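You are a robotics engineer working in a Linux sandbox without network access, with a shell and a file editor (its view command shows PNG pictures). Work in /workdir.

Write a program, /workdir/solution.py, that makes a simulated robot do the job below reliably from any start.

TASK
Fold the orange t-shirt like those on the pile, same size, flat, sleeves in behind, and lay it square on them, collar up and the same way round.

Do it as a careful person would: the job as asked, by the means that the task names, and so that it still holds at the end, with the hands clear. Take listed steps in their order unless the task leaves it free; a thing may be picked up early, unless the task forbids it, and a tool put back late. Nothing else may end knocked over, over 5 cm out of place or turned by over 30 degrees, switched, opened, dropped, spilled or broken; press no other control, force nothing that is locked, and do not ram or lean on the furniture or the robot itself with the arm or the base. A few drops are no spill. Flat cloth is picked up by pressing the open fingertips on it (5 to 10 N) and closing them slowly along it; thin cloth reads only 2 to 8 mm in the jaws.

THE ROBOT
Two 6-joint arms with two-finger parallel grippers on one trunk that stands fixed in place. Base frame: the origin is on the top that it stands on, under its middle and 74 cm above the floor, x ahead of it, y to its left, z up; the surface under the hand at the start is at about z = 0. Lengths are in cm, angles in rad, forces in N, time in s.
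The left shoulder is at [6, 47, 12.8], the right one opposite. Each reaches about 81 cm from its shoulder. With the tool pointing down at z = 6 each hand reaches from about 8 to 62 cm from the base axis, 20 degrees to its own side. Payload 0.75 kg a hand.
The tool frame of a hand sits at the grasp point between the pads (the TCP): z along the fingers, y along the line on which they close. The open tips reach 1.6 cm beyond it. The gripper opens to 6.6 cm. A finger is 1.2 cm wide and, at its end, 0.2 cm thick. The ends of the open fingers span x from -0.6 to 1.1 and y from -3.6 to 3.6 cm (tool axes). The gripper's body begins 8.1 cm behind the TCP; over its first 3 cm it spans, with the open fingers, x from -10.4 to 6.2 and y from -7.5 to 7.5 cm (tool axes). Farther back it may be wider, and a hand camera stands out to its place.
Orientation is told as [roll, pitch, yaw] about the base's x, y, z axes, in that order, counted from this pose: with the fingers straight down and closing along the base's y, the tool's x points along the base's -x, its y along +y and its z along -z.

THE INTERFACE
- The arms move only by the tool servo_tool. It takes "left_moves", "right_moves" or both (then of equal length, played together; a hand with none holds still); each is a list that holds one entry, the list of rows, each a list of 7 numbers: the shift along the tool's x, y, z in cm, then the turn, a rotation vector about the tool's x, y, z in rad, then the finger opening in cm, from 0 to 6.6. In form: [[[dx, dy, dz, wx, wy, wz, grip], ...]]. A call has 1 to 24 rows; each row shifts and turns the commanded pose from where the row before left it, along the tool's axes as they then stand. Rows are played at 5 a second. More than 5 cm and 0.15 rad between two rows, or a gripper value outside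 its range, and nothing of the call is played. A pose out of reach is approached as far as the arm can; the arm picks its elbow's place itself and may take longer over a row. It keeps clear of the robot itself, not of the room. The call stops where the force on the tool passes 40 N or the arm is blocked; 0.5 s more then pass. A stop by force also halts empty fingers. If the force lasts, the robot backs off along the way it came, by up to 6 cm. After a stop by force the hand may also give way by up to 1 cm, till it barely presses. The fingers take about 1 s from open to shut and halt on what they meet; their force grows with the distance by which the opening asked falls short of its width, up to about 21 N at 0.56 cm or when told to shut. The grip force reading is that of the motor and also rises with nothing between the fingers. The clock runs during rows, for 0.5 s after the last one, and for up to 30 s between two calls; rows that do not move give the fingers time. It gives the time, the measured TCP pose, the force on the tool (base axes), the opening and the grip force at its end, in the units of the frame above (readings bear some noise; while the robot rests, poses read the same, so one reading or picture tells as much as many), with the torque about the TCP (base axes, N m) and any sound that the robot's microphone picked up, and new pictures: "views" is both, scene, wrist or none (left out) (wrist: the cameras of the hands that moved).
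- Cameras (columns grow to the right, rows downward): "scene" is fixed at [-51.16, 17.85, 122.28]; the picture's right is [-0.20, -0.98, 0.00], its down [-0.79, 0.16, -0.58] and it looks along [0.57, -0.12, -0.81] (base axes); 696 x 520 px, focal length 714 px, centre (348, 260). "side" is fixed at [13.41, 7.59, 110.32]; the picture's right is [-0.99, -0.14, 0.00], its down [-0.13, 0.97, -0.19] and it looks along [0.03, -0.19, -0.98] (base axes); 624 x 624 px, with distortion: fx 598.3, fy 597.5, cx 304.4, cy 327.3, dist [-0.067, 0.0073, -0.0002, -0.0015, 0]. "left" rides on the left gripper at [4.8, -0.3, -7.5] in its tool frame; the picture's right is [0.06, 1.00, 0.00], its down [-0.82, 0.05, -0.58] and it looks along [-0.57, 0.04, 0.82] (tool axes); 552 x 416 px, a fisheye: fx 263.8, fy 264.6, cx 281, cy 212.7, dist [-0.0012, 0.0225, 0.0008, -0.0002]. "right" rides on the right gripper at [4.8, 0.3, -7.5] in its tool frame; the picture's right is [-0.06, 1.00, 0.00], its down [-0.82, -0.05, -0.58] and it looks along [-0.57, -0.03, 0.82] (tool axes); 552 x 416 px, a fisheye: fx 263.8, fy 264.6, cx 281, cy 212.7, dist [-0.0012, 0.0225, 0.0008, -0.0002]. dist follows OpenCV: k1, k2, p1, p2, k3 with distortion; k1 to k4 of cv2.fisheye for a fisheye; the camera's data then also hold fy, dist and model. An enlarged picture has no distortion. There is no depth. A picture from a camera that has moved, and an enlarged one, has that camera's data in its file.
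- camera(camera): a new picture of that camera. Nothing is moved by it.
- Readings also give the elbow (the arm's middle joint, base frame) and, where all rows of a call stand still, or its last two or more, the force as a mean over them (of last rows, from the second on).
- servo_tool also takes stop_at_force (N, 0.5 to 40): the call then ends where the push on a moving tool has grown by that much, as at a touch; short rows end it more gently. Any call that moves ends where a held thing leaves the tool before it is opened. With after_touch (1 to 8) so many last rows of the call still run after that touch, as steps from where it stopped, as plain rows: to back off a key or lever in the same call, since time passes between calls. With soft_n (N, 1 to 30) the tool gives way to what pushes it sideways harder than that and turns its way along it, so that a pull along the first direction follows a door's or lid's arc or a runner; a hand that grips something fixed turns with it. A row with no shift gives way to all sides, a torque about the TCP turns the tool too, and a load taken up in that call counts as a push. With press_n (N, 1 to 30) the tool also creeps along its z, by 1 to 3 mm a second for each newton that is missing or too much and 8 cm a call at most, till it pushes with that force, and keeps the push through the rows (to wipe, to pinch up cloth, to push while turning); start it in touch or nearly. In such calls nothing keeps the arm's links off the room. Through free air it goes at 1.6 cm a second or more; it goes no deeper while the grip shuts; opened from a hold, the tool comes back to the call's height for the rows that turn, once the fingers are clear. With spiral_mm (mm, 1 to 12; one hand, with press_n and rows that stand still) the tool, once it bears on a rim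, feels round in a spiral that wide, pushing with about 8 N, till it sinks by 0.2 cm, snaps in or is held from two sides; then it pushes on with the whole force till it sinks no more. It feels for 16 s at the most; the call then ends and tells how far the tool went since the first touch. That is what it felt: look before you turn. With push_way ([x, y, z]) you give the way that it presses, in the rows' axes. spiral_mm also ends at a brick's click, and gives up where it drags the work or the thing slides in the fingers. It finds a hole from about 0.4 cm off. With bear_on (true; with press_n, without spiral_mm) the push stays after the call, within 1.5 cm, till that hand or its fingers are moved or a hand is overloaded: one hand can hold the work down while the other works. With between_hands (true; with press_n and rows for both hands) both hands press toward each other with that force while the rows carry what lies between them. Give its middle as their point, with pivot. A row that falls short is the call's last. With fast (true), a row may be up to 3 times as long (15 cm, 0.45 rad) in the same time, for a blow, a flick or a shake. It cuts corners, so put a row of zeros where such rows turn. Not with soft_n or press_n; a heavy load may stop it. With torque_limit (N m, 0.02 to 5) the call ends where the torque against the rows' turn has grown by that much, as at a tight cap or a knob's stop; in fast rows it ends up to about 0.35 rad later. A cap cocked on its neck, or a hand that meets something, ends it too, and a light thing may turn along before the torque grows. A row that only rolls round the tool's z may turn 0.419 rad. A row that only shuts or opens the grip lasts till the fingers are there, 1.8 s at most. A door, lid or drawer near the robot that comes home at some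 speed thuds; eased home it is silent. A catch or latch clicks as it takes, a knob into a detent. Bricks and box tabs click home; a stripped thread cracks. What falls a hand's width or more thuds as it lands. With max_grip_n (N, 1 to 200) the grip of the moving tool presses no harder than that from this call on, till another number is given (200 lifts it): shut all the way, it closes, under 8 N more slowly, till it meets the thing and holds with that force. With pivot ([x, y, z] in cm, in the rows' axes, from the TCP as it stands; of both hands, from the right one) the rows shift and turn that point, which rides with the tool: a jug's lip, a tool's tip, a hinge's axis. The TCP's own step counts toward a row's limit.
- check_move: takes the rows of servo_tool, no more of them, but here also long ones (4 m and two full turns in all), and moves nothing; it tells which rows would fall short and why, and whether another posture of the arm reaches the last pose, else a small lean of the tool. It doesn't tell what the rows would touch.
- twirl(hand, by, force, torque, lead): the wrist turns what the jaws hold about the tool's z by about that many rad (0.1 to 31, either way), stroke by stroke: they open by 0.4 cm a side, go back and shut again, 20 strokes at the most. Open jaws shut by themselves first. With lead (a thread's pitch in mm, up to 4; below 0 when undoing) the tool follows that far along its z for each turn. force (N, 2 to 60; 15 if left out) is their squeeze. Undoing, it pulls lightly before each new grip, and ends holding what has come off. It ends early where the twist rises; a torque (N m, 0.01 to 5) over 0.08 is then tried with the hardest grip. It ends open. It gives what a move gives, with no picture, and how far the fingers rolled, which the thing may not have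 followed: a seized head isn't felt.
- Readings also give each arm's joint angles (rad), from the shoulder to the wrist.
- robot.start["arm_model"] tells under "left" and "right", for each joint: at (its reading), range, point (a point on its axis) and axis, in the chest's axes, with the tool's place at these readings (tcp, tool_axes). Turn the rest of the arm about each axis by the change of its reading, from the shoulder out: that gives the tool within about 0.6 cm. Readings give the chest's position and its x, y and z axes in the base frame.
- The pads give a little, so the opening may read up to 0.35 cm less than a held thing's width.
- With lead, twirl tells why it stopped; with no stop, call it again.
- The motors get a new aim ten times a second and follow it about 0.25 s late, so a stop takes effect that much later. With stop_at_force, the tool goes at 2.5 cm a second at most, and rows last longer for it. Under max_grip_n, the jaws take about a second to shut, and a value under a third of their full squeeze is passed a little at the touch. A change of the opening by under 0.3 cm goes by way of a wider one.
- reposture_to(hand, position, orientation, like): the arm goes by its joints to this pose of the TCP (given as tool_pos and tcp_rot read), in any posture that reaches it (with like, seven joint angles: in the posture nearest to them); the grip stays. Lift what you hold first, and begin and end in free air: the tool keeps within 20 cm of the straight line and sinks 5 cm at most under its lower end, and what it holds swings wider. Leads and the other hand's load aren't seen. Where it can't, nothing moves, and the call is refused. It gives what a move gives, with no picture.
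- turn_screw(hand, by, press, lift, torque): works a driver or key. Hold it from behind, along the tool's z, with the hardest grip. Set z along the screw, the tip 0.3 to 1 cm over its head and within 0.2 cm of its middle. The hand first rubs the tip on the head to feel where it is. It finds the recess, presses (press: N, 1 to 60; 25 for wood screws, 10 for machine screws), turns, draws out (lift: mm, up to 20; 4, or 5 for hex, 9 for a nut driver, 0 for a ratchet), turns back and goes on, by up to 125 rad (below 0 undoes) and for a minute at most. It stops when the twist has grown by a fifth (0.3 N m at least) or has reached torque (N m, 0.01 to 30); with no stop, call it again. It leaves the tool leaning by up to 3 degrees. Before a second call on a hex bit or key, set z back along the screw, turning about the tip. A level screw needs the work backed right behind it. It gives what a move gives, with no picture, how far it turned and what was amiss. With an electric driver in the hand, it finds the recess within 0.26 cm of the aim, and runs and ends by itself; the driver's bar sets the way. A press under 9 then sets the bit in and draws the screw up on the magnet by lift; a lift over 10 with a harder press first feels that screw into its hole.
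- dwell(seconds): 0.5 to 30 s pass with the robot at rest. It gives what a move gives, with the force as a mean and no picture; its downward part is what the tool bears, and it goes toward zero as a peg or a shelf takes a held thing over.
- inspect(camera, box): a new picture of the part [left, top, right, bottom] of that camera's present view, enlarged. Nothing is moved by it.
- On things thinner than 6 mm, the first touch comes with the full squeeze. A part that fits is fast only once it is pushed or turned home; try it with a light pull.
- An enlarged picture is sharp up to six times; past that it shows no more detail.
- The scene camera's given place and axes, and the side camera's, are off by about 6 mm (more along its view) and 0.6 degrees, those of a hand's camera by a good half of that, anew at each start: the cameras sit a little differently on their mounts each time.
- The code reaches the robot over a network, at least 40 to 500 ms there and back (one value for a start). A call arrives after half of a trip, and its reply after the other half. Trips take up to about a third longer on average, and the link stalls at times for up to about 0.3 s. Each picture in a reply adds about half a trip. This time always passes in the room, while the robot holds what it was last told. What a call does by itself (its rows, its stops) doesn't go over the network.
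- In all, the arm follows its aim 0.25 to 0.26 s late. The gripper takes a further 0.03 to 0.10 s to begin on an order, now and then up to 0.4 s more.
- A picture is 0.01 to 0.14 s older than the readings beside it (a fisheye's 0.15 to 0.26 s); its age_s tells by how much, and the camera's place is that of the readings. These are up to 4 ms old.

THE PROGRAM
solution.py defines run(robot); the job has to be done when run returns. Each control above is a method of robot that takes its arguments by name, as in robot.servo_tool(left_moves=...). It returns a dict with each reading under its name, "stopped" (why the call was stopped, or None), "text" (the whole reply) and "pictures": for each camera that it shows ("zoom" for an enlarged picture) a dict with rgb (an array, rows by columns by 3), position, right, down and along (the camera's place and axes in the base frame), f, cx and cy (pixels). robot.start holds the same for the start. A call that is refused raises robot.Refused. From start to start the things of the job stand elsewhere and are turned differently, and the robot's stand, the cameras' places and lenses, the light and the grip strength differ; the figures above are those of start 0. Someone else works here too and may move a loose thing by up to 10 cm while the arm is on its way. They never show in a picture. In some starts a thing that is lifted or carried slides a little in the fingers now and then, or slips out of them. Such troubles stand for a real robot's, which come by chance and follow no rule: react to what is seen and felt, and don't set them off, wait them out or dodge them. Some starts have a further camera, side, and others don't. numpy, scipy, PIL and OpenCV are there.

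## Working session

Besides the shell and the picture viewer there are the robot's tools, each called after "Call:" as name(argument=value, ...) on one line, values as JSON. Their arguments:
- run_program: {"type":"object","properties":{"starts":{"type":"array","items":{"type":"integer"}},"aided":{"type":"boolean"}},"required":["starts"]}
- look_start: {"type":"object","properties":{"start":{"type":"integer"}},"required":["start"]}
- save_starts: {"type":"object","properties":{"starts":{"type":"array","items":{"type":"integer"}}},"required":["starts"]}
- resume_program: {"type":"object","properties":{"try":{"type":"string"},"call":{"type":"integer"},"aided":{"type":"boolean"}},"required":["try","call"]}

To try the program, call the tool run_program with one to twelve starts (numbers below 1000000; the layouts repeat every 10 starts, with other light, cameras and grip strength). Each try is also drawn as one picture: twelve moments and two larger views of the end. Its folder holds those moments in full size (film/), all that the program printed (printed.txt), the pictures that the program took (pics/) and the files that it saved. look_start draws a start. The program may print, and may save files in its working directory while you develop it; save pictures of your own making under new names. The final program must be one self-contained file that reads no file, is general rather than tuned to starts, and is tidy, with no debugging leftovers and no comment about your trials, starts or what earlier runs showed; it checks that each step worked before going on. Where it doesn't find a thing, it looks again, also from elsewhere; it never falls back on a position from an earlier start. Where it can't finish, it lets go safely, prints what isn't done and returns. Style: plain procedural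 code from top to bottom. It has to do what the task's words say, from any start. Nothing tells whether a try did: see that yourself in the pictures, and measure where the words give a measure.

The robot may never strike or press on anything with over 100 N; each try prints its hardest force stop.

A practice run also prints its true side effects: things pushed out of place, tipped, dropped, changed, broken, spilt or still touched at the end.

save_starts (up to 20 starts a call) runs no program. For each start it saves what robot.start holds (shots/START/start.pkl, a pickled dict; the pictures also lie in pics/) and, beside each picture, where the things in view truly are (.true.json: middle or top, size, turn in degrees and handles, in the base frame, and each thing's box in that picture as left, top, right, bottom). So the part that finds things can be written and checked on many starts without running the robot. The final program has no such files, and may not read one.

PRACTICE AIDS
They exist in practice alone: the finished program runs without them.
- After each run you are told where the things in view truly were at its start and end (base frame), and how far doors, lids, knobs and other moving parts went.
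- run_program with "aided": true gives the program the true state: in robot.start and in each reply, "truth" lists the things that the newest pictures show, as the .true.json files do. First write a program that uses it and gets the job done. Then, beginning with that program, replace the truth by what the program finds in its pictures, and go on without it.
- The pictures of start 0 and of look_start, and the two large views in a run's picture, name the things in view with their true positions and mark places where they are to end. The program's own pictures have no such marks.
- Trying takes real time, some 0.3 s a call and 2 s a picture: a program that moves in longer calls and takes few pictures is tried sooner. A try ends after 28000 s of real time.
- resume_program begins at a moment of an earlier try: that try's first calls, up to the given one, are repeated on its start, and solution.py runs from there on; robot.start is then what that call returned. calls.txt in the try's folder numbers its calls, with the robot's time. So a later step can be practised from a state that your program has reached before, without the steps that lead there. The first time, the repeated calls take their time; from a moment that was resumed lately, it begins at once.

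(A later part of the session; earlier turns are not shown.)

```bash
cd /workdir && cat src/g_steps.py; cat dev/dbg.py dev/v1.py; cat mk.sh
```

```text
# ---------------------------------------------------------------- spreading the shirt

def loose_tip(shirt):
    """A spot for the left hand on a part that stands out: on the right, which turns the shirt over, unless it lies on its front."""
    liking = (0.15, 0.4) if box_around(shirt)[1] > 35 and not shows_print(shirt) else (0.1, -0.25)
    points = outline(shirt)
    points = points[(off_pile(points) > 4) & (distance(points, (0, 0)) > 17) & (points[:, 0] < 57)
                    & (np.abs(reach("left", points) - 45) < 24)]
    if len(points):
        tip = points[np.argmax(distance(points, GRID[shirt].mean(0)) + points @ liking)]
        point = tip + 2 * inward(shirt, tip)
        return {"left": (point, nearest_yaw("left", point, yaw_by_pile(point, angle_of(point - tip))))}
    points = GRID[shirt & (off_pile(GRID) < -4) & (distance(GRID, (0, 0)) > 17)]
    if not len(points):
        raise Setback("the shirt lies out of reach")
    point = points[np.argmin(reach("left", points) - 0.5 * points[:, 0])]
    return {"left": (point, bearing("left", point))}


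def far_end(shirt):
    points = outline(shirt)
    tip = points[np.argmax(distance(points, state["left"]))]
    point = tip + 2 * inward(shirt, tip)
    yaw = nearest_yaw("right", point, angle_of(point - tip), 90)
    return {"right": (point, nearest_yaw("right", point, yaw_by_pile(point, yaw)))}


def free_cuff(shirt):
    """The cuff that sticks out when the shirt was laid down by its other cuff and a hem corner."""
    beyond = GRID[..., 0] > 37
    fits = [fit_flat(shirt, np.array([33, GRID[shirt].mean(0)[1], angle]), 1.0, beyond) for angle in (45, -45)]
    frame, misfit = min(fits, key=lambda fit: fit[1])
    say("cuff", frame, misfit)  #dbg
    if misfit > 85:
        raise Setback("no sleeve came free")
    hand, side = ("right", -1) if frame[2] > 0 else ("left", 1)
    points = outline(shirt)
    tip = points[np.argmin(distance(points, placed([5, 23.5 * side], frame)))]
    point = tip + 2 * inward(shirt, tip)
    return {hand: (point, bearing(hand, point))}


def shows_hem(shirt, tolerance):
    hem, misfit = fit_hem(shirt)
    say("hem", hem, misfit)  #dbg
    return misfit < tolerance and abs(hem[2]) < 40


def lay_in_front(spans, track):
    """Hang the shirt between the hands and lay it down with its lower end pointing away."""
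    carry({hand: [at(z=16), at(point, track[0][1] + 3, yaw, (0, 0))] for (hand, point), yaw in zip(pair(FRONT, 0, spans[0] - 6).items(), (-55, 55))})
    span = stretch(FRONT, 0, spans)
    say("span", span)  #dbg
    lay(pair(np.array([30, FRONT[1]]), 0, span - 1.5), 180, track)


def shake_out():
    """Work from corner to corner until the shirt lies on its front with the hem spread out."""
    state["label"] = "start"  #dbg
    grasp(loose_tip, find_shirt(), gap=5, height=1.0)
    state["shift"]["right"] = state["shift"]["left"]
    start = state["left"][:2]
    carry({"left": [at(start + 0.2 * (FRONT - start), 22), at([38, 12], 42), at([44, -5], 50, -50, (0, 0)), at([47, 3], 43),
                    at([48, 21], 18), at([48, 37], 3, -30, 30 * way(-15))]})
    state["label"] = "dragged"  #dbg
    grasp(far_end, find_shirt())
    lay_in_front((43, 47, 50, 53), [(24, 30, 0), (24, 27, 0), (19, 22, 0), (12.5, 14, 0), (4, 4.5, 0), (1, 2, 0)])
    state["label"] = "diag"  #dbg
    shirt = find_shirt()
    if not shows_hem(shirt, 22):
        let_go(free_cuff(shirt))
        grasp(free_cuff, shirt)
    lay_in_front((41, 44), [(24, 35, 0)] * 3 + [(23, 33, 0), (5, 17, 0), (1, 8, 0), (0, 2, 0)])
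    let_go(HANDS)
    step_aside()
    state["label"] = "rect"  #dbg
    shirt = find_shirt()
    if not shows_hem(shirt, 34) or shows_print(shirt):
        raise Setback("the shirt did not open out on its front")
    return shirt


def folding_places():
    """Frames for laying the shirt out clear of everything, and for folding it within reach of both hands."""
    frames = np.stack(np.meshgrid(np.arange(30, 40, 0.5), np.arange(10, 32, 0.5), np.arange(140, 166, 2.0)), -1).reshape(-1, 3)

    def spots(*points):
        points = np.array(points, float)
        return frames[:, None, :2] + points[:, :1] * way(frames[:, 2]).T[:, None] + points[:, 1:] * way(frames[:, 2] + 90).T[:, None]

    def cost(*lacks):
        return sum(np.maximum(lack.max(-1), 0) ** 2 for lack in lacks)

    room = cost(2 * (spots([-24, -7], HEM * MIRROR)[..., 0] - 58), 8 - distance(spots(CUFF, SEAM), (0, 0)),
                15 - reach("left", spots(NECK, NECK * MIRROR, SEAM * MIRROR)))
    laying = cost(1.5 * (1.5 - off_pile(spots(*np.linspace(SEAM, HEM, 12)))), 1.5 * (2.5 - off_pile(spots(CUFF, UNDER_CUFF))),
                  reach("right", spots([-20, 14])) - 66)
    folding = cost(reach("right", spots([19, 7.5], [-21, 7.5])) - 66, 19 - reach("left", spots([19, -7.5])),
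                   3 - off_pile(spots(*np.linspace([19, 9.5], [-21, 9.5], 12))))
    both = np.argmin(room + laying + folding + 0.01 * frames[:, 1])
    if (room + laying + folding)[both] < 9:
        return frames[both], frames[both]
    second = frames[np.argmin(room + folding + 0.02 * frames[:, 1])]
    return frames[np.argmin(room + laying + 0.02 * (distance(frames, second) - 6) ** 2 + 0.025 * (frames[:, 2] - second[2]) ** 2)], second


def hem_corners(shirt):
    hem, _ = fit_hem(shirt)
    spots = {}
    for hand, side in (("left", 1), ("right", -1)):
        across = side_edge(shirt, hem, -4, side) - 2 * side
        spots[hand] = placed([top_edge(shirt, hem, across) - 0.8, across], hem), hem[2] + 90
    return spots


def edge_spot(shirt, frame, along, side, inset):
    """A spot for the left hand on a side edge of the shirt, with room for the outer finger beside the pile."""
    across = side_edge(shirt, frame, along, side) - side * inset
    while off_pile(placed([along, across + 2.5 * side], frame)) < 1.2:
        across -= 0.3 * side
    return {"left": (placed([along, across], frame), frame[2] - 180)}


def lay_flat(shirt, place):
    """Hang the shirt by its hem corners and lay it out on its front beside the pile; the right hand keeps its corner."""
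    back = place[2] - 180
    grasp(hem_corners, shirt)
    span = distance(fingertip("left"), fingertip("right"))
    carry({hand: [at(state[hand][:2] - (10, 0), 16), at(state[hand][:2] - (14, 0), 40), at(point, 47, back + 90, (0, 0))]
           for hand, point in pair(place[:2], back, span).items()})
    span = max(stretch(place[:2], back, (28.5, 30)), span)
    say("span", span)  #dbg
    lay(pair(placed([-20, 0], place) + (state["shift"]["left"] + state["shift"]["right"]) / 2, back, span), back,
        [(left, 46, 0) for left in (23, 27, 31, 35, 39, 42, 43.5, 44, 44, 44, 44)]
        + [(44, 43, 0), (36, 37, 0), (20, 22.5, 0), (3, 4.5, 12), (0, 2, 12)])
    let_go(["left"])
    step_aside(["left"])
    state["label"] = "flat"  #dbg
    shirt = find_shirt()
    frame, misfit = fit_flat(shirt, place, 0.2, distance(GRID, fingertip("right")) > 9)
    say("flat", frame, misfit)  #dbg
    if misfit > 140 or shows_print(shirt):
        raise Setback("the shirt did not lie flat on its front")
    return shirt, frame


# ---------------------------------------------------------------- folding

def side_edges(shirt, frame, side):
    return np.array([side_edge(shirt, frame, along, side) for along in STATIONS])


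def along_line(frame, across):
    """The frame moved onto the line that lies so far across it at the stations."""
    slope, middle = stats.siegelslopes(across, STATIONS)
    return np.array([*placed([0, middle], frame), frame[2] + np.degrees(slope)])


def fold_held_edge(frame, held, line, rise):
    """Fold what the hands hold over a line along the shirt, allowing for the cloth that the bend takes up; look at the result."""
    say("pinched at", *held.values(), "line", line)  #dbg
    ends = {hand: placed([x, 2 * line - y + np.clip(0.5 * (y - line), -2.4, 2.4)], frame) for hand, (x, y) in held.items()}
    fold_over(ends, 2.0, {"left": state["left"][4:6] + 35 * np.sign(line) * way(frame[2] + 90), "right": np.zeros(2)}, rise)
    let_go(held)
    step_aside(held)
    state["label"] = "side"  #dbg
    return find_shirt()


def fold_near_side(shirt, frame, closer, line):
    """Fold in the side next to the pile by its sleeve and hem corner, first sliding the shirt to a closer frame if there is one."""
    grasp(lambda shirt: edge_spot(shirt, frame, 6.5, 1, 0.9), shirt)
    held = {hand: within(held_point(hand), frame) for hand in HANDS}
    if closer is not None:
        carry({hand: [at(placed(held[hand] - (0, z / 3), step) + state["shift"][hand], z, state[hand][3] + step[2] - frame[2], (0, 0))
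                      for step in (frame, closer)] for hand, z in (("left", 9), ("right", 2.5))}, step=2.5)
        frame = closer
    shirt = fold_held_edge(frame, {hand: point + (0, 0.5 - 1.3 * SIDES[hand]) for hand, point in held.items()}, line, 0.38 if closer is None else 0.2)
    frame, misfit = fit_flat(shirt, frame, 0.2, within(GRID, frame)[..., 1] < 6)
    say("shifted", frame, misfit, side_edges(shirt, frame, 1))  #dbg
    return shirt, frame


def fold_in(shirt, frame, along, side, line):
    """Fold one point of a side edge in over a line along the shirt, unless it is there already; the other edge tells how the shirt slid."""
    sleeve = along > 0
    for leeway in (2.0, 2.6, 3.2):
        if side * side_edge(shirt, frame, along, side) < line + leeway + 0.3 * sleeve:
            return shirt, frame
        other_edge = side_edges(shirt, frame, -side)
        grasp(lambda shirt: edge_spot(shirt, frame, along, side, 0.9 if sleeve else 0.5), shirt)
        shirt = fold_held_edge(frame, {"left": within(held_point("left"), frame)}, side * line, 0.38 if sleeve else 0.7)
        frame = along_line(frame, side_edges(shirt, frame, -side) - other_edge)
        say("shifted", frame, side_edges(shirt, frame, side))  #dbg
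    raise Setback("a side would not fold in")


def collar_offset(shirt, frame, middle):
    """How far the collar lies beside a middle line."""
    return np.mean([farthest(shirt, frame, (1, 0.1 * side), lambda x, y: side * (y - middle) > 1.5)[1] for side in (1, -1)]) - middle


def fold_sides(shirt, frame, closer):
    """Fold both sides in with their sleeves, so that a strip almost as wide as the pile remains."""
    half = state["pile"]["width"] / 2 - 0.7
    shirt, frame = fold_near_side(shirt, frame, closer, half)
    for side in (1, -1):
        for along in (6.5, -15.5):
            line = half if side > 0 else half - np.clip(0.4 * (side_edge(shirt, frame, along, 1) - half + 1.2), -0.3, 1)
            shirt, frame = fold_in(shirt, frame, along, side, line)
    closeup("zstrip", frame, 24)  #dbg
    near, far = side_edges(shirt, frame, 1), side_edges(shirt, frame, -1)
    say("strip", near - far, (near + far) / 2)  #dbg
    if np.abs(near - far - 2 * half)[2:].max() > 4 or abs(collar_offset(shirt, frame, (near[-1] + far[-1]) / 2)) > 2.3:
        raise Setback("the sides did not fold straight")
    return shirt, along_line(frame, (near + far) / 2)


def shoulders(shirt, frame):
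    """Spots on the shoulders, beside the collar."""
    top = farthest(shirt, frame, (1, 0))[0]
    points = {}
    for hand, side in SIDES.items():
        across = -side * max(-side * side_edge(shirt, frame, top - 4.5, -side) - 1.8, 5.8)
        points[hand] = placed([top_edge(shirt, frame, across) - 1.2, across], frame)
    yaw = frame[2] - 90 if reach("left", points["left"]) > 21 else bearing("left", points["left"]) + 135
    ahead = bearing("right", points["right"])
    return {"left": (points["left"], yaw), "right": (points["right"], ahead, 30 * way(ahead))}


def fold_in_half(shirt, frame):
    """Bring the shoulders down over the hem, which turns the collar up."""
    crease = farthest(shirt, frame, (1, 0))[0] - state["pile"]["length"] - 1.5
    grasp(lambda shirt: shoulders(shirt, frame), shirt, height=0.4)
    held = {hand: within(held_point(hand), frame) for hand in HANDS}
    say("pinched at", *held.values(), "crease", crease)  #dbg
    ends = {hand: placed([2 * crease - x - 0.5 * SIDES[hand], y], frame) for hand, (x, y) in held.items()}
    fold_over(ends, 2.2, {"left": np.zeros(2), "right": 35 * way(80)}, ARC)
    keep("over", state["robot"].camera(camera="side"))  #dbg
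    if not all(holds(hand) for hand in HANDS):
        raise Setback("a shoulder slipped out of the fingers")
    let_go(HANDS)
    step_aside()
    state["label"] = "half"  #dbg
    shirt = find_shirt(1.5)
    frame, length, width = box_around(shirt, frame[2] - 180)
    say("half", frame, length, width, "fill", 100 * area(shirt) / length / width)  #dbg
    closeup("zhalf", frame, 17)  #dbg
    if not is_folded(shirt, frame[2], 4.5):
        raise Setback("the shirt did not fold in half neatly")
    return shirt, frame


def is_folded(shirt, angle, tolerance):
    """Whether the shirt is square and of the pile's size."""
    _, length, width = box_around(shirt, angle)
    return (max(abs(length - state["pile"]["length"]), abs(width - state["pile"]["width"])) < tolerance
            and area(shirt) > 0.8 * length * width and not shows_print(shirt))


# ---------------------------------------------------------------- stacking

def facing_tilt(hand, angle, back=0):
    """The tilt with which the hands clear each other across the shirt, and the mast as they lean back from it."""
    return (0.3 * back - 33 * SIDES[hand]) * way(angle + 90) - back * way(angle)


def crease_spots(shirt, frame):
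    """Spots on the crease, far enough in for the folded sides to hang straight from them."""
    crease = farthest(shirt, frame, (-1, 0))[0]
    middle = np.mean([side_edge(shirt, frame, crease + 4, side) for side in (1, -1)])
    spots = {}
    for hand, side in SIDES.items():
        across = middle + 6 * side
        edge = farthest(shirt, frame, (-1, 0), lambda x, y: np.abs(y - across) < 0.4)[0]
        spots[hand] = placed([edge + 1.2, across], frame), frame[2] - 90 * side, facing_tilt(hand, frame[2])
    return spots


def lay_on_pile(shirt, frame, correction):
    """Hang the folded shirt by its crease and lay it on the pile, collar first."""
    _, length, _ = box_around(shirt, frame[2])
    grasp(lambda shirt: crease_spots(shirt, frame), shirt, gap=5, height=1.3)
    held = {hand: within(held_point(hand), frame) for hand in HANDS}
    say("held at", *held.values())  #dbg
    middle, hang = (held["left"] + held["right"]) / 2, length - 3.5
    yaws = {hand: state[hand][3] - frame[2] for hand in HANDS}

    def go(frame, origin, track):
        carry({hand: [at(placed(point - middle + origin + (along, 0), frame) + state["shift"][hand], z, yaws[hand] + frame[2],
                         facing_tilt(hand, frame[2], back)) for along, z, back in track] for hand, point in held.items()}, step=3.5)

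    high = PILE_TOP + hang + 7
    go(frame, middle, [(0, ground(frame) + 5, 0), (0.6 * hang, high, 0)])
    keep("hang", state["robot"].camera(camera="scene"))  #dbg
    goal = follow_pile() + correction
    go(goal, (3.7 - length / 2, 0), [(hang, high - 1, 0)] * 5 + [(along, PILE_TOP + z, back) for along, z, back in (
        (hang, hang + 1, 0), (0.47 * hang, 0.55 * hang, 8), (2, 4, 28), (0, 2.3, 28))])
    carry({hand: [at(2 * state[hand][:2] - fingertip(hand)[:2])] for hand in HANDS})
    keep("held_end", state["robot"].camera(camera="side"))  #dbg
    move({hand: [at(grip=3.5), at(z=PILE_TOP + 12)] for hand in HANDS}, step=3)
    step_aside()


def stack(shirt, frame):
    """Lay the folded shirt on the pile, and again if it does not lie square."""
    correction = np.zeros(3)
    for _ in range(RELAYS):
        lay_on_pile(shirt, frame, correction)
        goal = follow_pile()
        state["label"] = "end"  #dbg
        shirt = find_shirt(PILE_TOP + 1.5)
        frame, length, width = box_around(shirt, goal[2])
        points = within(outline(shirt), goal)
        edges = np.abs([points.max(0), points.min(0)]) - [state["pile"]["length"] / 2, state["pile"]["width"] / 2]
        closeup("zend", goal, 17)  #dbg
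        say("end", within(frame[:2], goal), frame[2] - goal[2], length, width, "fill", 100 * area(shirt) / length / width, "edges", edges)  #dbg
        extra(shirt, frame)  #dbg
        if not is_folded(shirt, goal[2], 2.4):
            raise Setback("the fold came loose on the way to the pile")
        if np.abs(edges).max() < 2.0 and abs(frame[2] - goal[2]) < 7:
            return
        correction = correction + 0.7 * (goal - frame)
    raise Setback("the shirt does not lie square on the pile")


def run(robot):
    take_over(robot)
    state["cameras"] = fixed_cameras()
    for _ in range(ATTEMPTS):
        try:
            step_aside()
            if "pile" not in state:
                state["label"] = "pile"  #dbg
                state["pile"] = find_pile()
            shirt = shake_out()
            follow_pile()
            first, second = folding_places()
            state["place"], state["second"] = first, second; say("places", first, second)  #dbg
            shirt, frame = lay_flat(shirt, first)
            shirt, frame = fold_sides(shirt, frame, second if (first != second).any() else None)
            shirt, frame = fold_in_half(shirt, frame)
            stack(shirt, frame)
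            print("The orange shirt lies folded on the pile.")
            return
        except (Setback, robot.Refused) as setback:
            trouble = str(setback)
            say("SETBACK", trouble, traceback.format_exc()[-600:])  #dbg
        try:
            set_down()
        except (Setback, robot.Refused) as setback:
            trouble = str(setback)
        if state["reply"]["clock"] > PATIENCE: break  #dbg
    print("Not done: the orange shirt does not lie neatly folded on the pile, because " + trouble + ".")
import os, pickle, time, traceback
T0=time.time(); COUNT=[0]
START=int(re.search(r"start(\d+)",os.getcwd()).group(1)) if "start" in os.getcwd() else 0
def say(*a):
    with open("log.txt","a") as f: print(*[np.round(x,1).tolist() if isinstance(x,(np.ndarray,float,np.floating)) else x for x in a],file=f)
def log(r,hands):
    extra=[l for l in r["text"].split("\n") if not l.startswith(("left_","right_","chest","clock","left joints","right joints","pictures"))]
    if extra: say("  TEXT",str(extra)[:300])
    for h in hands:
        say(f"  [{time.time()-T0:.0f}s {r['clock']}] {h[0]}",state[h],"err",np.array(r[h+'_tool_pos'])-state['commanded'][h][0],"F",r[h+'_ft_force'],"gap",r[h+'_finger_gap'])
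def keep(name,reply=None,**kw):
    reply=reply or state["reply"]
    t=[x for x in reply.get("truth") or [] if x["name"].startswith("orange")]
    t=t[0] if t else None
    say(f"#{COUNT[0]:02d} {name}",*([t.get(k) for k in ("own_corners","neck","top_z")] if t else []))
    pickle.dump(dict(kw,pictures=reply["pictures"],truth=t,reply={k:v for k,v in reply.items() if k not in("pictures","arm_model")}),open(f"s{COUNT[0]:02d}_{name}.pkl","wb")); COUNT[0]+=1
def closeup(name,centre,r=22,camera="side"):
    cam=state["robot"].start["pictures"][camera];H,W=cam["rgb"].shape[:2]
    uv=project(cam,[[centre[0]+x,centre[1]+y,0] for x in (-r,r) for y in (-r,r)])
    keep(name,state["robot"].inspect(camera=camera,box=[int(x) for x in np.clip([*uv.min(0),*uv.max(0)],0,[W-1,H-1]*2)]))



ARC = (0.13, 0.24)[START in (1, 3, 4, 5, 6, 22)]
PATIENCE, RELAYS = 130, 1
say("variant", ARC)
def extra(shirt, frame):
    closeup("zscene", frame, 17, "scene")
    yaw = nearest_yaw("right", frame, frame[2])
    p = placed([0, -26], frame)
    move({"right": [at(placed([8, -14], frame), 17, frame[2] + 90, 35 * way(frame[2] + 90), 4.0), at()]}, views="wrist"); keep("wrist")
    path = []
    for q in ((-7, -4.5), (-7, 4.5), (-1, 4.5), (-1, -4.5)):
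        p = placed(q, frame) + state["shift"]["right"]
        path += [at(p, 13, bearing("right", p), (0, 0)), at(z=7.5), at(z=6.0), at(), at(z=13), at()]
    move({"right": path}); step_aside(["right"])
    state["label"] = "end"; find_shirt(PILE_TOP + 1.5); closeup("patend", frame, 17)
#!/bin/bash
cat src/a_head.py dev/dbg.py src/b_motion.py src/c_vision.py src/d_model.py src/e_pile.py src/f_hands.py src/g_steps.py $1 > solution.py
```

```bash
cd /workdir && cat src/c_vision.py src/d_model.py src/e_pile.py; cat rep.sh judge.py raw.py tv.py sv.py mont.py sub.py
```

```text
# ---------------------------------------------------------------- pictures

def project(camera, points):
    """Pixels at which a camera shows points of the base frame."""
    rays = np.asarray(points, float) - np.asarray(camera["position"])
    x, y, z = (rays @ np.asarray(camera[axis]) for axis in ("right", "down", "along"))
    k = camera.get("dist")
    if camera.get("model") == "fisheye":
        r = np.hypot(x, y) + 1e-9
        t = np.arctan2(r, z)
        scale = t * np.polyval([k[3], k[2], k[1], k[0], 1], t * t) / r
        u, v = x * scale, y * scale
    else:
        u, v = x / np.maximum(z, 1e-3), y / np.maximum(z, 1e-3)
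        if k is not None:
            r2 = np.minimum(u * u + v * v, 2)
            scale = np.polyval([k[4], k[1], k[0], 1], r2)
            u, v = (u * scale + 2 * k[2] * u * v + k[3] * (r2 + 2 * u * u),
                    v * scale + 2 * k[3] * u * v + k[2] * (r2 + 2 * v * v))
    return np.stack([camera["cx"] + camera["f"] * u, camera["cy"] + camera.get("fy", camera["f"]) * v], -1)


def channels(view):
    return cv2.GaussianBlur(view, (3, 3), 0).astype(np.float32).transpose(2, 0, 1)


def orange(view):
    r, g, b = channels(view)
    return (r > 1.38 * g + 4) & (r > 1.8 * b + 4)


def yellow(view):
    r, g, b = channels(view)
    return (g > 1.45 * b + 4) & (r > g) & ~orange(view)


def shirt_colours(view):
    return orange(view) | yellow(view)


def pile_colour(view):
    """What has the colour of the largest dyed thing that is not orange."""
    colours = channels(view).transpose(1, 2, 0) + 4
    tint = np.log(colours) - np.log(colours).mean(-1, keepdims=True)
    tint -= np.median(tint[colours.min(-1) >= np.quantile(colours.min(-1), 0.8)], axis=0)
    strength = np.linalg.norm(tint, axis=-1)
    dyed = opened((strength > 0.3) & (tint[..., 0] < 0.1) & (colours.max(-1) > 40), 0.6)
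    if not dyed.any():
        return dyed
    own = np.median(tint[largest_blob(dyed)], axis=0)
    return opened(dyed & (tint @ unit(own) > 0.93 * strength) & (strength > 0.55 * np.linalg.norm(own)), 0.6)


def disc(radius):
    size = 2 * int(round(radius * PX)) + 1
    return cv2.getStructuringElement(cv2.MORPH_ELLIPSE, (size, size))


def opened(mask, radius):
    return cv2.morphologyEx(mask.astype(np.uint8), cv2.MORPH_OPEN, disc(radius)) > 0


def widened(mask, radius):
    return cv2.dilate(mask.astype(np.uint8), disc(radius)) > 0


def shifted(mask, shift):
    return ndimage.shift(mask, -np.asarray(shift) * PX, order=0)


def hull(mask):
    filled = np.zeros(mask.shape, np.uint8)
    if mask.any():
        cv2.fillConvexPoly(filled, cv2.convexHull(cv2.findNonZero(mask.astype(np.uint8))), 1)
    return filled > 0


def largest_blob(mask):
    mask = cv2.morphologyEx(mask.astype(np.uint8), cv2.MORPH_CLOSE, disc(0.4))
    contours = cv2.findContours(mask, cv2.RETR_EXTERNAL, cv2.CHAIN_APPROX_NONE)[0]
    blob = np.zeros(mask.shape, np.uint8)
    if contours:
        cv2.drawContours(blob, [max(contours, key=cv2.contourArea)], 0, 1, -1)
    return blob > 0


def outline(mask):
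    contours = cv2.findContours(mask.astype(np.uint8), cv2.RETR_EXTERNAL, cv2.CHAIN_APPROX_NONE)[0]
    return from_map(max(contours, key=cv2.contourArea)[:, 0])


def area(mask):
    return mask.sum() / PX ** 2


def inward(mask, point, radius=4.0):
    """The direction from a point on the outline into the cloth."""
    return unit(GRID[mask & (distance(GRID, point) < radius)].mean(0) - point)


def top_view(name, camera, height):
    """A picture redrawn on the table map, true for things at the given height, and where nothing hides these."""
    eye = np.asarray(camera["position"])
    rays = np.dstack([GRID, np.full(MAP_SHAPE, height)]) - eye
    view = cv2.remap(np.ascontiguousarray(camera["rgb"]), project(camera, eye + rays).astype(np.float32), None, cv2.INTER_LINEAR)
    if name in HANDS:
        position, axes = measured_pose(name)
        eye, rays = (eye - position) @ axes, rays @ axes
        at_tips = eye + rays * ((TIP - eye[2]) / np.maximum(rays[..., 2:], 1e-3))
        hidden = (at_tips[..., 0] < 1.0) & (np.abs(at_tips[..., 1]) > state["reply"][name + "_finger_gap"] / 2 - 0.6)
    else:
        behind = (eye[0] + rays[..., 0] * (1 - SHELF_Z / eye[2]) > SHELF_X).astype(np.uint8)
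        for point in MAST[MAST[:, 2] < 0.8 * eye[2]]:
            scale = (eye[2] - height) / (eye[2] - point[2])
            cv2.circle(behind, to_map(eye + scale * (point - eye)).astype(int).tolist(), int(2.6 * scale * PX), 1, -1)
        hidden = behind > 0
    colours = channels(view)
    light = colours.max(0)
    dark = (light < 0.35 * np.quantile(light, 0.9)) & (np.ptp(colours, axis=0) < 0.35 * light + 6)
    return view, ~hidden & ~widened(opened(dark, 0.8), 0.6)


def offset(mask, known, other, weight, reach=4):
    """How far a second view of a thing lies from the first, and the weighted area on which they still differ."""
    def overlap(first, second):
        return cv2.matchTemplate(np.pad(first, reach * PX).astype(np.float32), (second * weight).astype(np.float32), cv2.TM_CCORR)

    mismatch = (overlap(mask & known, ~other) + overlap(~mask & known, other)) / PX ** 2
    shifts = np.stack(np.indices(mismatch.shape), -1) / PX - reach
    best = np.unravel_index(np.argmin(mismatch + 0.25 * (shifts ** 2).sum(-1)), mismatch.shape)
    return shifts[best], float(mismatch[best])


# ---------------------------------------------------------------- the shirt's shape

# The flat shirt in its own frame: x toward the collar; the other side is the mirror image.
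NECK, SEAM, CUFF, UNDER_CUFF, ARMPIT, HEM = np.array(
    [[21.5, 5.4], [15.7, 15.6], [10.5, 24.7], [3.5, 19.6], [3.8, 15.6], [-21.3, 15.6]])
MIRROR = np.array([1.0, -1.0])
BODY = np.array([NECK, SEAM, HEM, HEM * MIRROR, SEAM * MIRROR, NECK * MIRROR])
SLEEVE = np.array([SEAM, CUFF, UNDER_CUFF, ARMPIT])
STATIONS = np.arange(-17.0, 15, 3)


def fit_shape(mask, guess, parts, counts):
    """The frame near a guess in which a shape best explains a mask, and the area left unexplained.

    parts lists the shape's polygons with how surely each shows, counts is the part of the map that is compared.
    """
    seen, weight = (cv2.resize(m.astype(np.float32), None, fx=0.5, fy=0.5, interpolation=cv2.INTER_AREA) for m in (mask, counts))

    def misfit(frame):
        expected = np.zeros_like(seen)
        for part, sureness in parts:
            cv2.fillConvexPoly(expected, np.round((to_map(placed(part, frame)) - 0.5) * 8).astype(np.int32), sureness, shift=4)
        return float((weight * (expected * (1 - seen) + seen * (expected == 0))).sum()) * 4 / PX ** 2

    for _ in range(2):
        best = optimize.minimize(misfit, guess, method="Nelder-Mead", options={
            "initial_simplex": np.vstack([guess, guess + np.diag([3, 3, 8])]), "maxfev": 120, "xatol": 0.05, "fatol": 0.1})
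        guess = best.x
    return best.x, best.fun


def fit_flat(mask, guess, sleeves, counts):
    """Fit the flat shirt; sleeves tells how surely these lie spread out."""
    return fit_shape(mask, guess, [(SLEEVE, sleeves), (SLEEVE * MIRROR, sleeves), (BODY, 1.0)], counts)


def fit_hem(mask):
    """The frame (x outward) of the edge that looks most like the hem, and the area left unexplained."""
    points = GRID[::2, ::2][mask[::2, ::2]]
    fits = []
    for angle in range(-50, 51, 2):
        x, y = within(points, (0, 0, angle)).T
        edge = np.quantile(x, 0.99) + 0.2
        band = y[x > edge - 8]
        misfit = 16 * HEM[1] + (len(band) - 2 * (np.abs(band - band.mean()) < HEM[1]).sum()) * 4 / PX ** 2
        fits.append((np.array([*placed([edge, band.mean()], np.array([0, 0, angle])), angle]), misfit))
    return min(fits, key=lambda fit: fit[1])


def farthest(mask, frame, direction, among=None):
    """The point of the outline that lies farthest in a direction; all in the coordinates of a frame."""
    points = within(outline(mask), frame)
    if among is not None:
        points = points[among(*points.T)]
    if not len(points):
        raise Setback("the shirt does not lie where it should")
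    return points[np.argmax(points @ direction)]


def side_edge(mask, frame, along, side):
    return farthest(mask, frame, (0, side), lambda x, y: np.abs(x - along) < 0.7)[1]


def top_edge(mask, frame, across):
    return farthest(mask, frame, (1, 0), lambda x, y: np.abs(y - across) < 0.4)[0]


def box_around(mask, angle=None):
    """The frame, length and width of the smallest rectangle around a mask; x is near the angle or along the longer side."""
    middle, (length, width), turn = cv2.minAreaRect(outline(mask).astype(np.float32))
    if angle is None:
        angle = turn + 90 * (length < width)
    if abs(wrap(turn - angle, 180)) > 45:
        length, width = width, length
    return np.array([*middle, angle + wrap(turn - angle, 90)]), length, width


# ---------------------------------------------------------------- looking

def fixed_cameras():
    """The fixed cameras, the one that shows the work best coming first."""
    pictures = state["robot"].start["pictures"]
    work = (np.abs(GRID - [34, 6]) < [25, 32]).all(-1)
    return sorted((name for name in ("side", "scene") if name in pictures),
                  key=lambda name: top_view(name, pictures[name], 0)[1][work].mean() + 0.25 * (name == "side"), reverse=True)


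def survey(colours, height, what):
    """Map a thing by its colours, from more and more places until all of it has been seen."""
    found, known = np.zeros(MAP_SHAPE, bool), np.zeros(MAP_SHAPE, bool)
    holding = [fingertip(hand) for hand in HANDS if holds(hand)]
    matters = np.all([distance(GRID, point) > radius for point, radius in
                      [((0, 0), 7), *[(point, 13) for point in SHOULDER.values()], *[(point, 18) for point in holding]]], axis=0)
    missing = found
    for source in state["cameras"] + ([] if holding else [(32, 20), (32, -14)]):
        name = source
        if source not in state["cameras"]:
            spot = GRID[largest_blob(missing)].mean(0) if missing.any() else np.array(source)
            spot = np.clip(spot, (18, -28), (48, 30))
            name = "left" if spot[1] > 0 else "right"
            move({name: [at(z=28, grip=OPEN), at(spot, yaw=bearing(name, spot), tilt=(0, 0)), at()]})
        reply = state["robot"].camera(camera=name)
        keep(state.pop("label", "more"), reply)  #dbg
        view, free = top_view(name, reply["pictures"][name], height)
        if name in HANDS:
            step_aside([name])
        part = opened(colours(view) & free, 0.2)
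        if found.any():
            shift, _ = offset(found, known, part, free & widened(missing, 8))
            part, free = shifted(part, -shift), shifted(free, -shift)
        else:
            state["view"] = view
        found, known = found | part & ~known, known | free
        pieces = ndimage.label(widened(found, 0.4) | ~known)[0]
        thing = found & np.isin(pieces, pieces[largest_blob(found) & found][:1])
        mask = largest_blob(thing | hull(thing) & ~known)
        missing = widened(mask, 1.0) & ~known & matters
        if area(mask) > 120 and area(missing) < 4:
            break
    if area(mask) < 120:
        raise Setback(f"{what} is nowhere to be seen")
    return mask


def find_shirt(height=0.7):
    return survey(shirt_colours, height, "the orange shirt")


def shows_print(shirt):
    """Whether the print on the shirt's front was in the latest view."""
    return area(opened(yellow(state["view"]), 0.6) & shirt) > 3


def find_pile():
    """The top shirt of the pile: its frame (x toward the collar, where it is narrower), size and outline."""
    mask = survey(pile_colour, PILE_TOP - 0.5, "the pile")
    frame, length, width = box_around(mask)
    along = within(GRID[mask], frame)[:, 0]
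    frame[2] = wrap(frame[2] + 180 * ((along > length / 2 - 2).sum() > (along < 2 - length / 2).sum()))
    say("pile", frame, length, width)  #dbg
    shape = within(cv2.convexHull(outline(mask).astype(np.float32))[:, 0], frame)
    return {"frame": frame, "length": length + ROUNDED_EDGES, "width": width + ROUNDED_EDGES, "shape": shape}


def follow_pile():
    """See whether the pile has been moved, going by as much of it as shows."""
    pile, name = state["pile"], state["cameras"][0]
    reply = state["robot"].camera(camera=name)
    keep("follow", reply)  #dbg
    view, free = top_view(name, reply["pictures"][name], PILE_TOP - 0.5)
    counts = free & ~widened(shirt_colours(view), 1.0) & (distance(GRID, pile["frame"]) < 36)
    seen, frame = pile_colour(view) & counts, pile["frame"]
    expected = cv2.fillConvexPoly(np.zeros(MAP_SHAPE, np.uint8), np.round(to_map(placed(pile["shape"], frame))).astype(np.int32), 1) > 0
    guesses = [frame] + ([np.array([*GRID[seen].mean(0), frame[2]])] if area(seen) > 100 else [])
    moved, misfit = min((fit_shape(seen, guess, [(pile["shape"], 1.0)], counts) for guess in guesses), key=lambda fit: fit[1])
    say("follow", moved - frame, misfit, area((seen ^ expected) & counts), area(seen & ~expected))  #dbg
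    if area(seen & ~expected) > 8 and misfit < area((seen ^ expected) & counts) - 15:
        pile["frame"] = moved
        say("pile", moved)  #dbg
    return pile["frame"]


#!/bin/bash
R=$1
BOX="(-25,25,-13,13)" python3 sv.py 12 6 runs/${R}_start*/s*_zstrip.pkl && BOX="(-30,2,-14,14)" OUT=v/b.png python3 sv.py 10 6.7 runs/${R}_start*/s*_zhalf.pkl;  BOX="(-16,16,-15,15)" OUT=v/c.png python3 sv.py 6 10 runs/${R}_start*/s*_zend.pkl; python3 -c "
import cv2,numpy as np
a,b=cv2.imread('v/a.png'),cv2.imread('v/b.png');w=max(a.shape[1],b.shape[1]);cv2.imwrite('v/a.png',np.vstack([np.pad(x,((0,0),(0,w-x.shape[1]),(0,0))) for x in (a,b)]))"
"""judge.py NNN : truth-based numbers for strips and ends"""
from lib import *
import sv
for d in sorted(glob.glob(f'runs/{sys.argv[1]}_start*')):
    out=[d[14:]]
    for f in sorted(glob.glob(d+'/s*_zstrip.pkl'))[-1:]:
        g=sorted(x for x in glob.glob(d+'/s*_side.pkl') if x<f)[-1];m,k,t=mask_of(g);fr,_=sv.frame_of(f)
        mid=np.mean([side_edge(m,fr,13,s) for s in(1,-1)]);tips=np.array([farthest(m,fr,(1,0),lambda x,y:s*(y-mid)>1.5) for s in(1,-1)])
        out+=['neck-mid',np.round([within(t['neck'][:2],fr)[1]-mid],1),'tips',np.round(tips[:,1]-mid,1)]
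    for f in sorted(glob.glob(d+'/s*_end.pkl')):
        D=pickle.load(open(f,'rb'));t=D['truth'];n=int(d[14:])
        if not t: continue
        b=[x for x in D['reply']['truth'] if 'blue' in x['name']];fr=BLUE[n%10]*1.
        if b: fr=np.array([*b[0]['centre'][:2],b[0]['turn']+90]) if 'turn' in b[0] else np.array([*b[0]['centre'][:2],[v for k,v in b[0].items() if 'yaw' in k or 'turn' in k][0]+90])
        c=within(np.array(t['corners'])[:,:2],fr);e=[c[1]-c[0],c[2]-c[1]];e.sort(key=lambda v:-abs(v[0]))
        out+=['\n    end c',np.round(c.mean(0),1),'size',np.round(np.linalg.norm(e,axis=1),1),'ang',round(wrap(angle_of(e[0]),180)),'neck',np.round(within(t['neck'][:2],fr),1),'top',t['top_z'],'pile',np.round(fr-BLUE[n%10],1) if b else '?']
    print(*out)
import sys,pickle,cv2,os
from mont import mont
cols,w=int(sys.argv[1]),int(sys.argv[2]);ims=[];L=[]
for f in sys.argv[3:]:
    if '*' in f: continue
    for k,c in pickle.load(open(f,'rb'))['pictures'].items(): ims.append(c['rgb'][...,::-1]);L.append(f[14:-4]+' '+k[0])
cv2.imwrite(os.environ.get('OUT','v/a.png'),mont(ims,cols,w,L))
import sys,glob,pickle,re
from mont import mont
for f in 'a_head c_vision'.split(): exec(open(f'/workdir/src/{f}.py').read())
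def tview(cam,z,box,res):
    xs = box[1]-(np.arange(int((box[1]-box[0])*res))+.5)/res
    ys = box[3]-(np.arange(int((box[3]-box[2])*res))+.5)/res
    X, Y = np.meshgrid(xs, ys, indexing="ij")
    uv = project(cam, np.stack([X, Y, np.full_like(X, z)], -1)).astype(np.float32)
    return cv2.remap(cam["rgb"], uv[..., 0], uv[..., 1], cv2.INTER_CUBIC)
def show(f,box=(4,64,-18,52),res=8,cam=None):
    d=pickle.load(open(f,'rb'));P=d['pictures']
    c=P[cam] if cam in P else P.get('zoom') or P.get('side') or list(P.values())[0]
    im=tview(c,1.0,box,res)[...,::-1].copy()
    t=d.get('truth')
    px=lambda p:(int((box[3]-p[1])*res),int((box[1]-p[0])*res))
    for x in range(-10,70,10):
        for y in range(-60,90,10): cv2.drawMarker(im,px((x,y)),(0,0,0) if y else (0,0,255),0,3)
    if t:
        for p,n in zip(t['own_corners']+[t['neck']],['h0','h1','s2','s3','n']):
            cv2.circle(im,px(p),2,(255,0,255),-1);cv2.putText(im,n,px(p),0,.35,(255,255,255),1)
    return im
if __name__=='__main__':
    cols=int(sys.argv[1]);res=float(sys.argv[2]);fs=[f for f in sys.argv[3:] if '*' not in f]
    import os; kw={'box':eval(os.environ['BOX'])} if 'BOX' in os.environ else {}
    cv2.imwrite(os.environ.get('OUT','v/a.png'),mont([show(f,res=res,**kw) for f in fs],cols,None,[f[14:-4] for f in fs]))
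"""views in the shirt's frame: sv.py cols res files"""
import sys,os
from lib import *
from mont import mont
def frame_of(f):
    L=open(os.path.dirname(f)+'/log.txt').read();k='#'+os.path.basename(f)[1:3]
    key='pile' if re.search('end|scene',os.path.basename(f)) else '(?:flat|shifted)'
    return np.array(eval(re.findall(r'^'+key+r' (\[.*?\])',L[:L.index(k)+400],re.M)[-1])),key=='pile'
def show(f,res,box):
    d=pickle.load(open(f,'rb'));P=d['pictures'];c=P.get('zoom') or list(P.values())[0];fr,pile=frame_of(f)
    if pile: fr=BLUE[int(re.search(r'start(\d+)',f).group(1))%10]*1.
    xs=box[1]-(np.arange(int((box[1]-box[0])*res))+.5)/res;ys=box[3]-(np.arange(int((box[3]-box[2])*res))+.5)/res
    G=placed(np.stack(np.meshgrid(xs,ys,indexing='ij'),-1),fr)
    uv=project(c,np.dstack([G,np.full(G.shape[:2],1.0+4.5*pile)])).astype(np.float32)
    im=cv2.remap(c['rgb'],uv,None,cv2.INTER_CUBIC)[...,::-1].copy()
    px=lambda p:(int((box[3]-p[1])*res),int((box[1]-p[0])*res))
    for x in np.arange(-22,23,2):
        for y in(-9.45,9.45):
            if not pile or abs(x)<11.5: cv2.circle(im,px((x,y)),1,(255,255,0),-1)
    if pile:
        for y in np.arange(-8,9,2):
            for x in(-11.45,11.45): cv2.circle(im,px((x,y)),1,(255,255,0),-1)
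    t=d.get('truth')
    if t:
        for p,n in zip(t['own_corners']+[t['neck']],['h0','h1','s2','s3','n']):
            p=within(p[:2],fr);cv2.circle(im,px(p),2,(255,0,255),-1);cv2.putText(im,n,px(p),0,.35,(255,255,255),1)
    return im
if __name__=='__main__':
    fs=[f for f in sys.argv[3:] if '*' not in f];box=eval(os.environ.get('BOX','(-25,25,-15,15)'))
    cv2.imwrite(os.environ.get('OUT','v/a.png'),mont([show(f,float(sys.argv[2]),box) for f in fs],int(sys.argv[1]),None,[f[14:-4] for f in fs]))
import sys,cv2,numpy as np
def mont(ims,cols,w=None,labels=None):
    out=[]
    H=max(i.shape[0] for i in ims);W=max(i.shape[1] for i in ims)
    for k,i in enumerate(ims):
        c=np.zeros((H,W,3),np.uint8);c[:i.shape[0],:i.shape[1]]=i
        if w: c=cv2.resize(c,(w,int(H*w/W)),interpolation=cv2.INTER_AREA)
        if labels: cv2.putText(c,str(labels[k]),(4,16),0,0.55,(0,0,0),3);cv2.putText(c,str(labels[k]),(4,16),0,0.55,(0,255,255),1)
        out.append(c)
    while len(out)%cols: out.append(np.zeros_like(out[0]))
    return np.vstack([np.hstack(out[i:i+cols]) for i in range(0,len(out),cols)])
if __name__=='__main__':
    o,cols,w=sys.argv[1],int(sys.argv[2]),int(sys.argv[3]);fs=sys.argv[4:]
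    cv2.imwrite(o,mont([cv2.imread(f) for f in fs],cols,w,[f[-28:] for f in fs]))
def sub(f,a,b):
    s=open(f).read(); assert s.count(a)==1,(f,a,s.count(a)); open(f,'w').write(s.replace(a,b))
def cut(f,a,b,new):
    s=open(f).read(); i=s.index(a); j=s.index(b,i+1) if b else len(s); open(f,'w').write(s[:i]+new+s[j:])
```

```bash
cd /workdir && for s in 0 5 23 1 3; do echo "== $s"; awk '/zstrip/{f=1} f{print} /over/{if(f)exit}' runs/015_start$s/log.txt | cut -c1-220; done
```

```text
== 0
#19 zstrip [[53.6, 19.2, 1.0], [47.4, 4.3, 2.0], [22.5, 15.6, 1.1], [22.6, 24.8, 2.3]] [13.6, 27.4, 0.2] 5.1
strip [17.8, 16.9, 17.7, 18.0, 18.1, 18.2, 18.1, 17.8, 17.5, 17.4, 17.9] [-1.8, -1.3, -1.0, -0.9, -0.8, -0.6, -0.5, -0.5, -0.6, -0.8, -0.7]
  [1221s 141.9] l [17.1, 32.3, 4.9, 78.6, 0.0, 0.0, 6.6] err [0.4, 0.0, -0.3] F [0.8, 0.3, 3.4] gap 6.6
  [1221s 141.9] r [12.8, 19.5, 4.9, 85.1, 2.6, 29.9, 6.6] err [0.4, -0.2, -1.1] F [-0.8, 2.3, 3.6] gap 6.6
#20 hover [[53.6, 19.2, 1.0], [47.4, 4.3, 2.0], [22.5, 15.6, 1.1], [22.6, 24.8, 2.3]] [13.6, 27.4, 0.2] 5.1
== 5
#18 zstrip [[54.9, 17.6, 1.9], [49.0, 4.9, 1.9], [26.6, 18.4, 2.1], [28.3, 23.3, 2.9]] [15.5, 27.2, 0.2] 5.5
strip [17.5, 17.5, 18.9, 19.2, 19.4, 19.3, 18.7, 18.1, 17.7, 17.6, 17.5] [-1.7, -1.1, -0.5, -0.1, 0.0, 0.2, 0.3, 0.4, 0.4, 0.5, 0.5]
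  [1455s 160.5] l [19.3, 31.8, 4.9, 84.7, 0.0, 0.0, 6.6] err [0.6, 0.0, -0.5] F [1.6, 0.9, 3.0] gap 6.4
  [1455s 160.5] r [14.3, 19.7, 4.9, 83.2, 3.6, 29.8, 6.6] err [0.0, -0.7, -1.8] F [-1.8, -14.8, 0.1] gap 6.4
#19 hover [[54.9, 17.6, 1.9], [49.0, 5.0, 1.9], [26.6, 18.4, 2.1], [28.3, 23.3, 2.9]] [15.5, 27.2, 0.2] 5.5
== 23
#20 zstrip [[53.3, 5.7, 1.3], [47.9, -3.2, 1.4], [25.4, 11.5, 1.3], [26.9, 18.2, 3.2]] [14.2, 21.7, 0.2] 4.9
strip [19.6, 19.2, 19.0, 19.0, 18.6, 18.4, 18.2, 17.6, 17.3, 17.1, 17.1] [-0.4, -0.4, -0.8, -0.8, -0.8, -0.7, -0.9, -1.0, -1.2, -1.3, -1.5]
  [1837s 187.9] l [19.1, 27.4, 4.9, 58.7, 0.0, 0.0, 6.6] err [0.3, 0.1, -0.4] F [1.7, 0.1, 2.0] gap 6.6
  [1837s 187.9] r [11.3, 18.5, 4.9, 85.4, 2.4, 29.9, 6.6] err [0.7, -0.5, -1.4] F [-0.6, -5.0, 2.4] gap 6.6
#21 hover [[53.3, 5.7, 1.3], [47.9, -3.2, 1.4], [25.4, 11.5, 1.3], [26.9, 18.2, 3.2]] [14.2, 21.7, 0.2] 4.9
== 1
#16 zstrip [[54.0, 15.2, 0.7], [46.8, 2.6, 2.1], [23.0, 16.8, 2.7], [22.5, 23.1, 2.9]] [12.6, 24.2, 0.2] 5.2
strip [18.3, 18.5, 19.0, 19.1, 18.6, 18.1, 17.4, 16.8, 16.7, 16.7, 16.6] [-1.6, -1.4, -1.1, -0.7, -0.4, -0.3, -0.5, -0.3, -0.3, -0.4, -0.5]
  [1462s 157.9] l [15.2, 29.8, 4.9, 74.0, 0.0, 0.0, 6.6] err [0.4, -0.2, -0.2] F [1.2, 0.7, 3.4] gap 6.4
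  [1462s 157.9] r [11.1, 17.6, 4.9, 85.3, 2.5, 29.9, 6.6] err [0.5, -0.2, -1.1] F [0.0, 1.1, 3.7] gap 6.6
#17 hover [[54.0, 15.2, 0.7], [46.8, 2.6, 2.1], [23.0, 16.8, 2.7], [22.5, 23.1, 2.9]] [12.6, 24.2, 0.2] 5.2
== 3
#17 zstrip [[52.6, 4.9, 0.6], [45.7, -2.3, 2.1], [23.3, 11.2, 2.1], [24.1, 19.6, 2.8]] [14.5, 23.3, 0.2] 3.6
strip [18.9, 18.9, 18.9, 19.0, 19.1, 19.1, 18.9, 18.3, 18.0, 17.9, 17.6] [0.6, 0.5, 0.4, 0.1, -0.1, -0.3, -0.6, -0.9, -1.0, -1.2, -1.3]
  [1341s 141.3] l [21.1, 28.7, 4.9, 55.1, 0.0, 0.0, 6.6] err [0.3, -0.0, -0.3] F [0.3, -0.8, 2.6] gap 6.6
  [1341s 141.3] r [11.9, 19.5, 4.9, 85.6, 2.3, 29.9, 6.6] err [0.5, -0.2, -1.1] F [0.2, 2.0, 3.5] gap 6.6
#18 hover [[52.6, 4.9, 0.6], [45.7, -2.3, 2.1], [23.3, 11.2, 2.1], [24.1, 19.6, 2.8]] [14.5, 23.3, 0.2] 3.6
```

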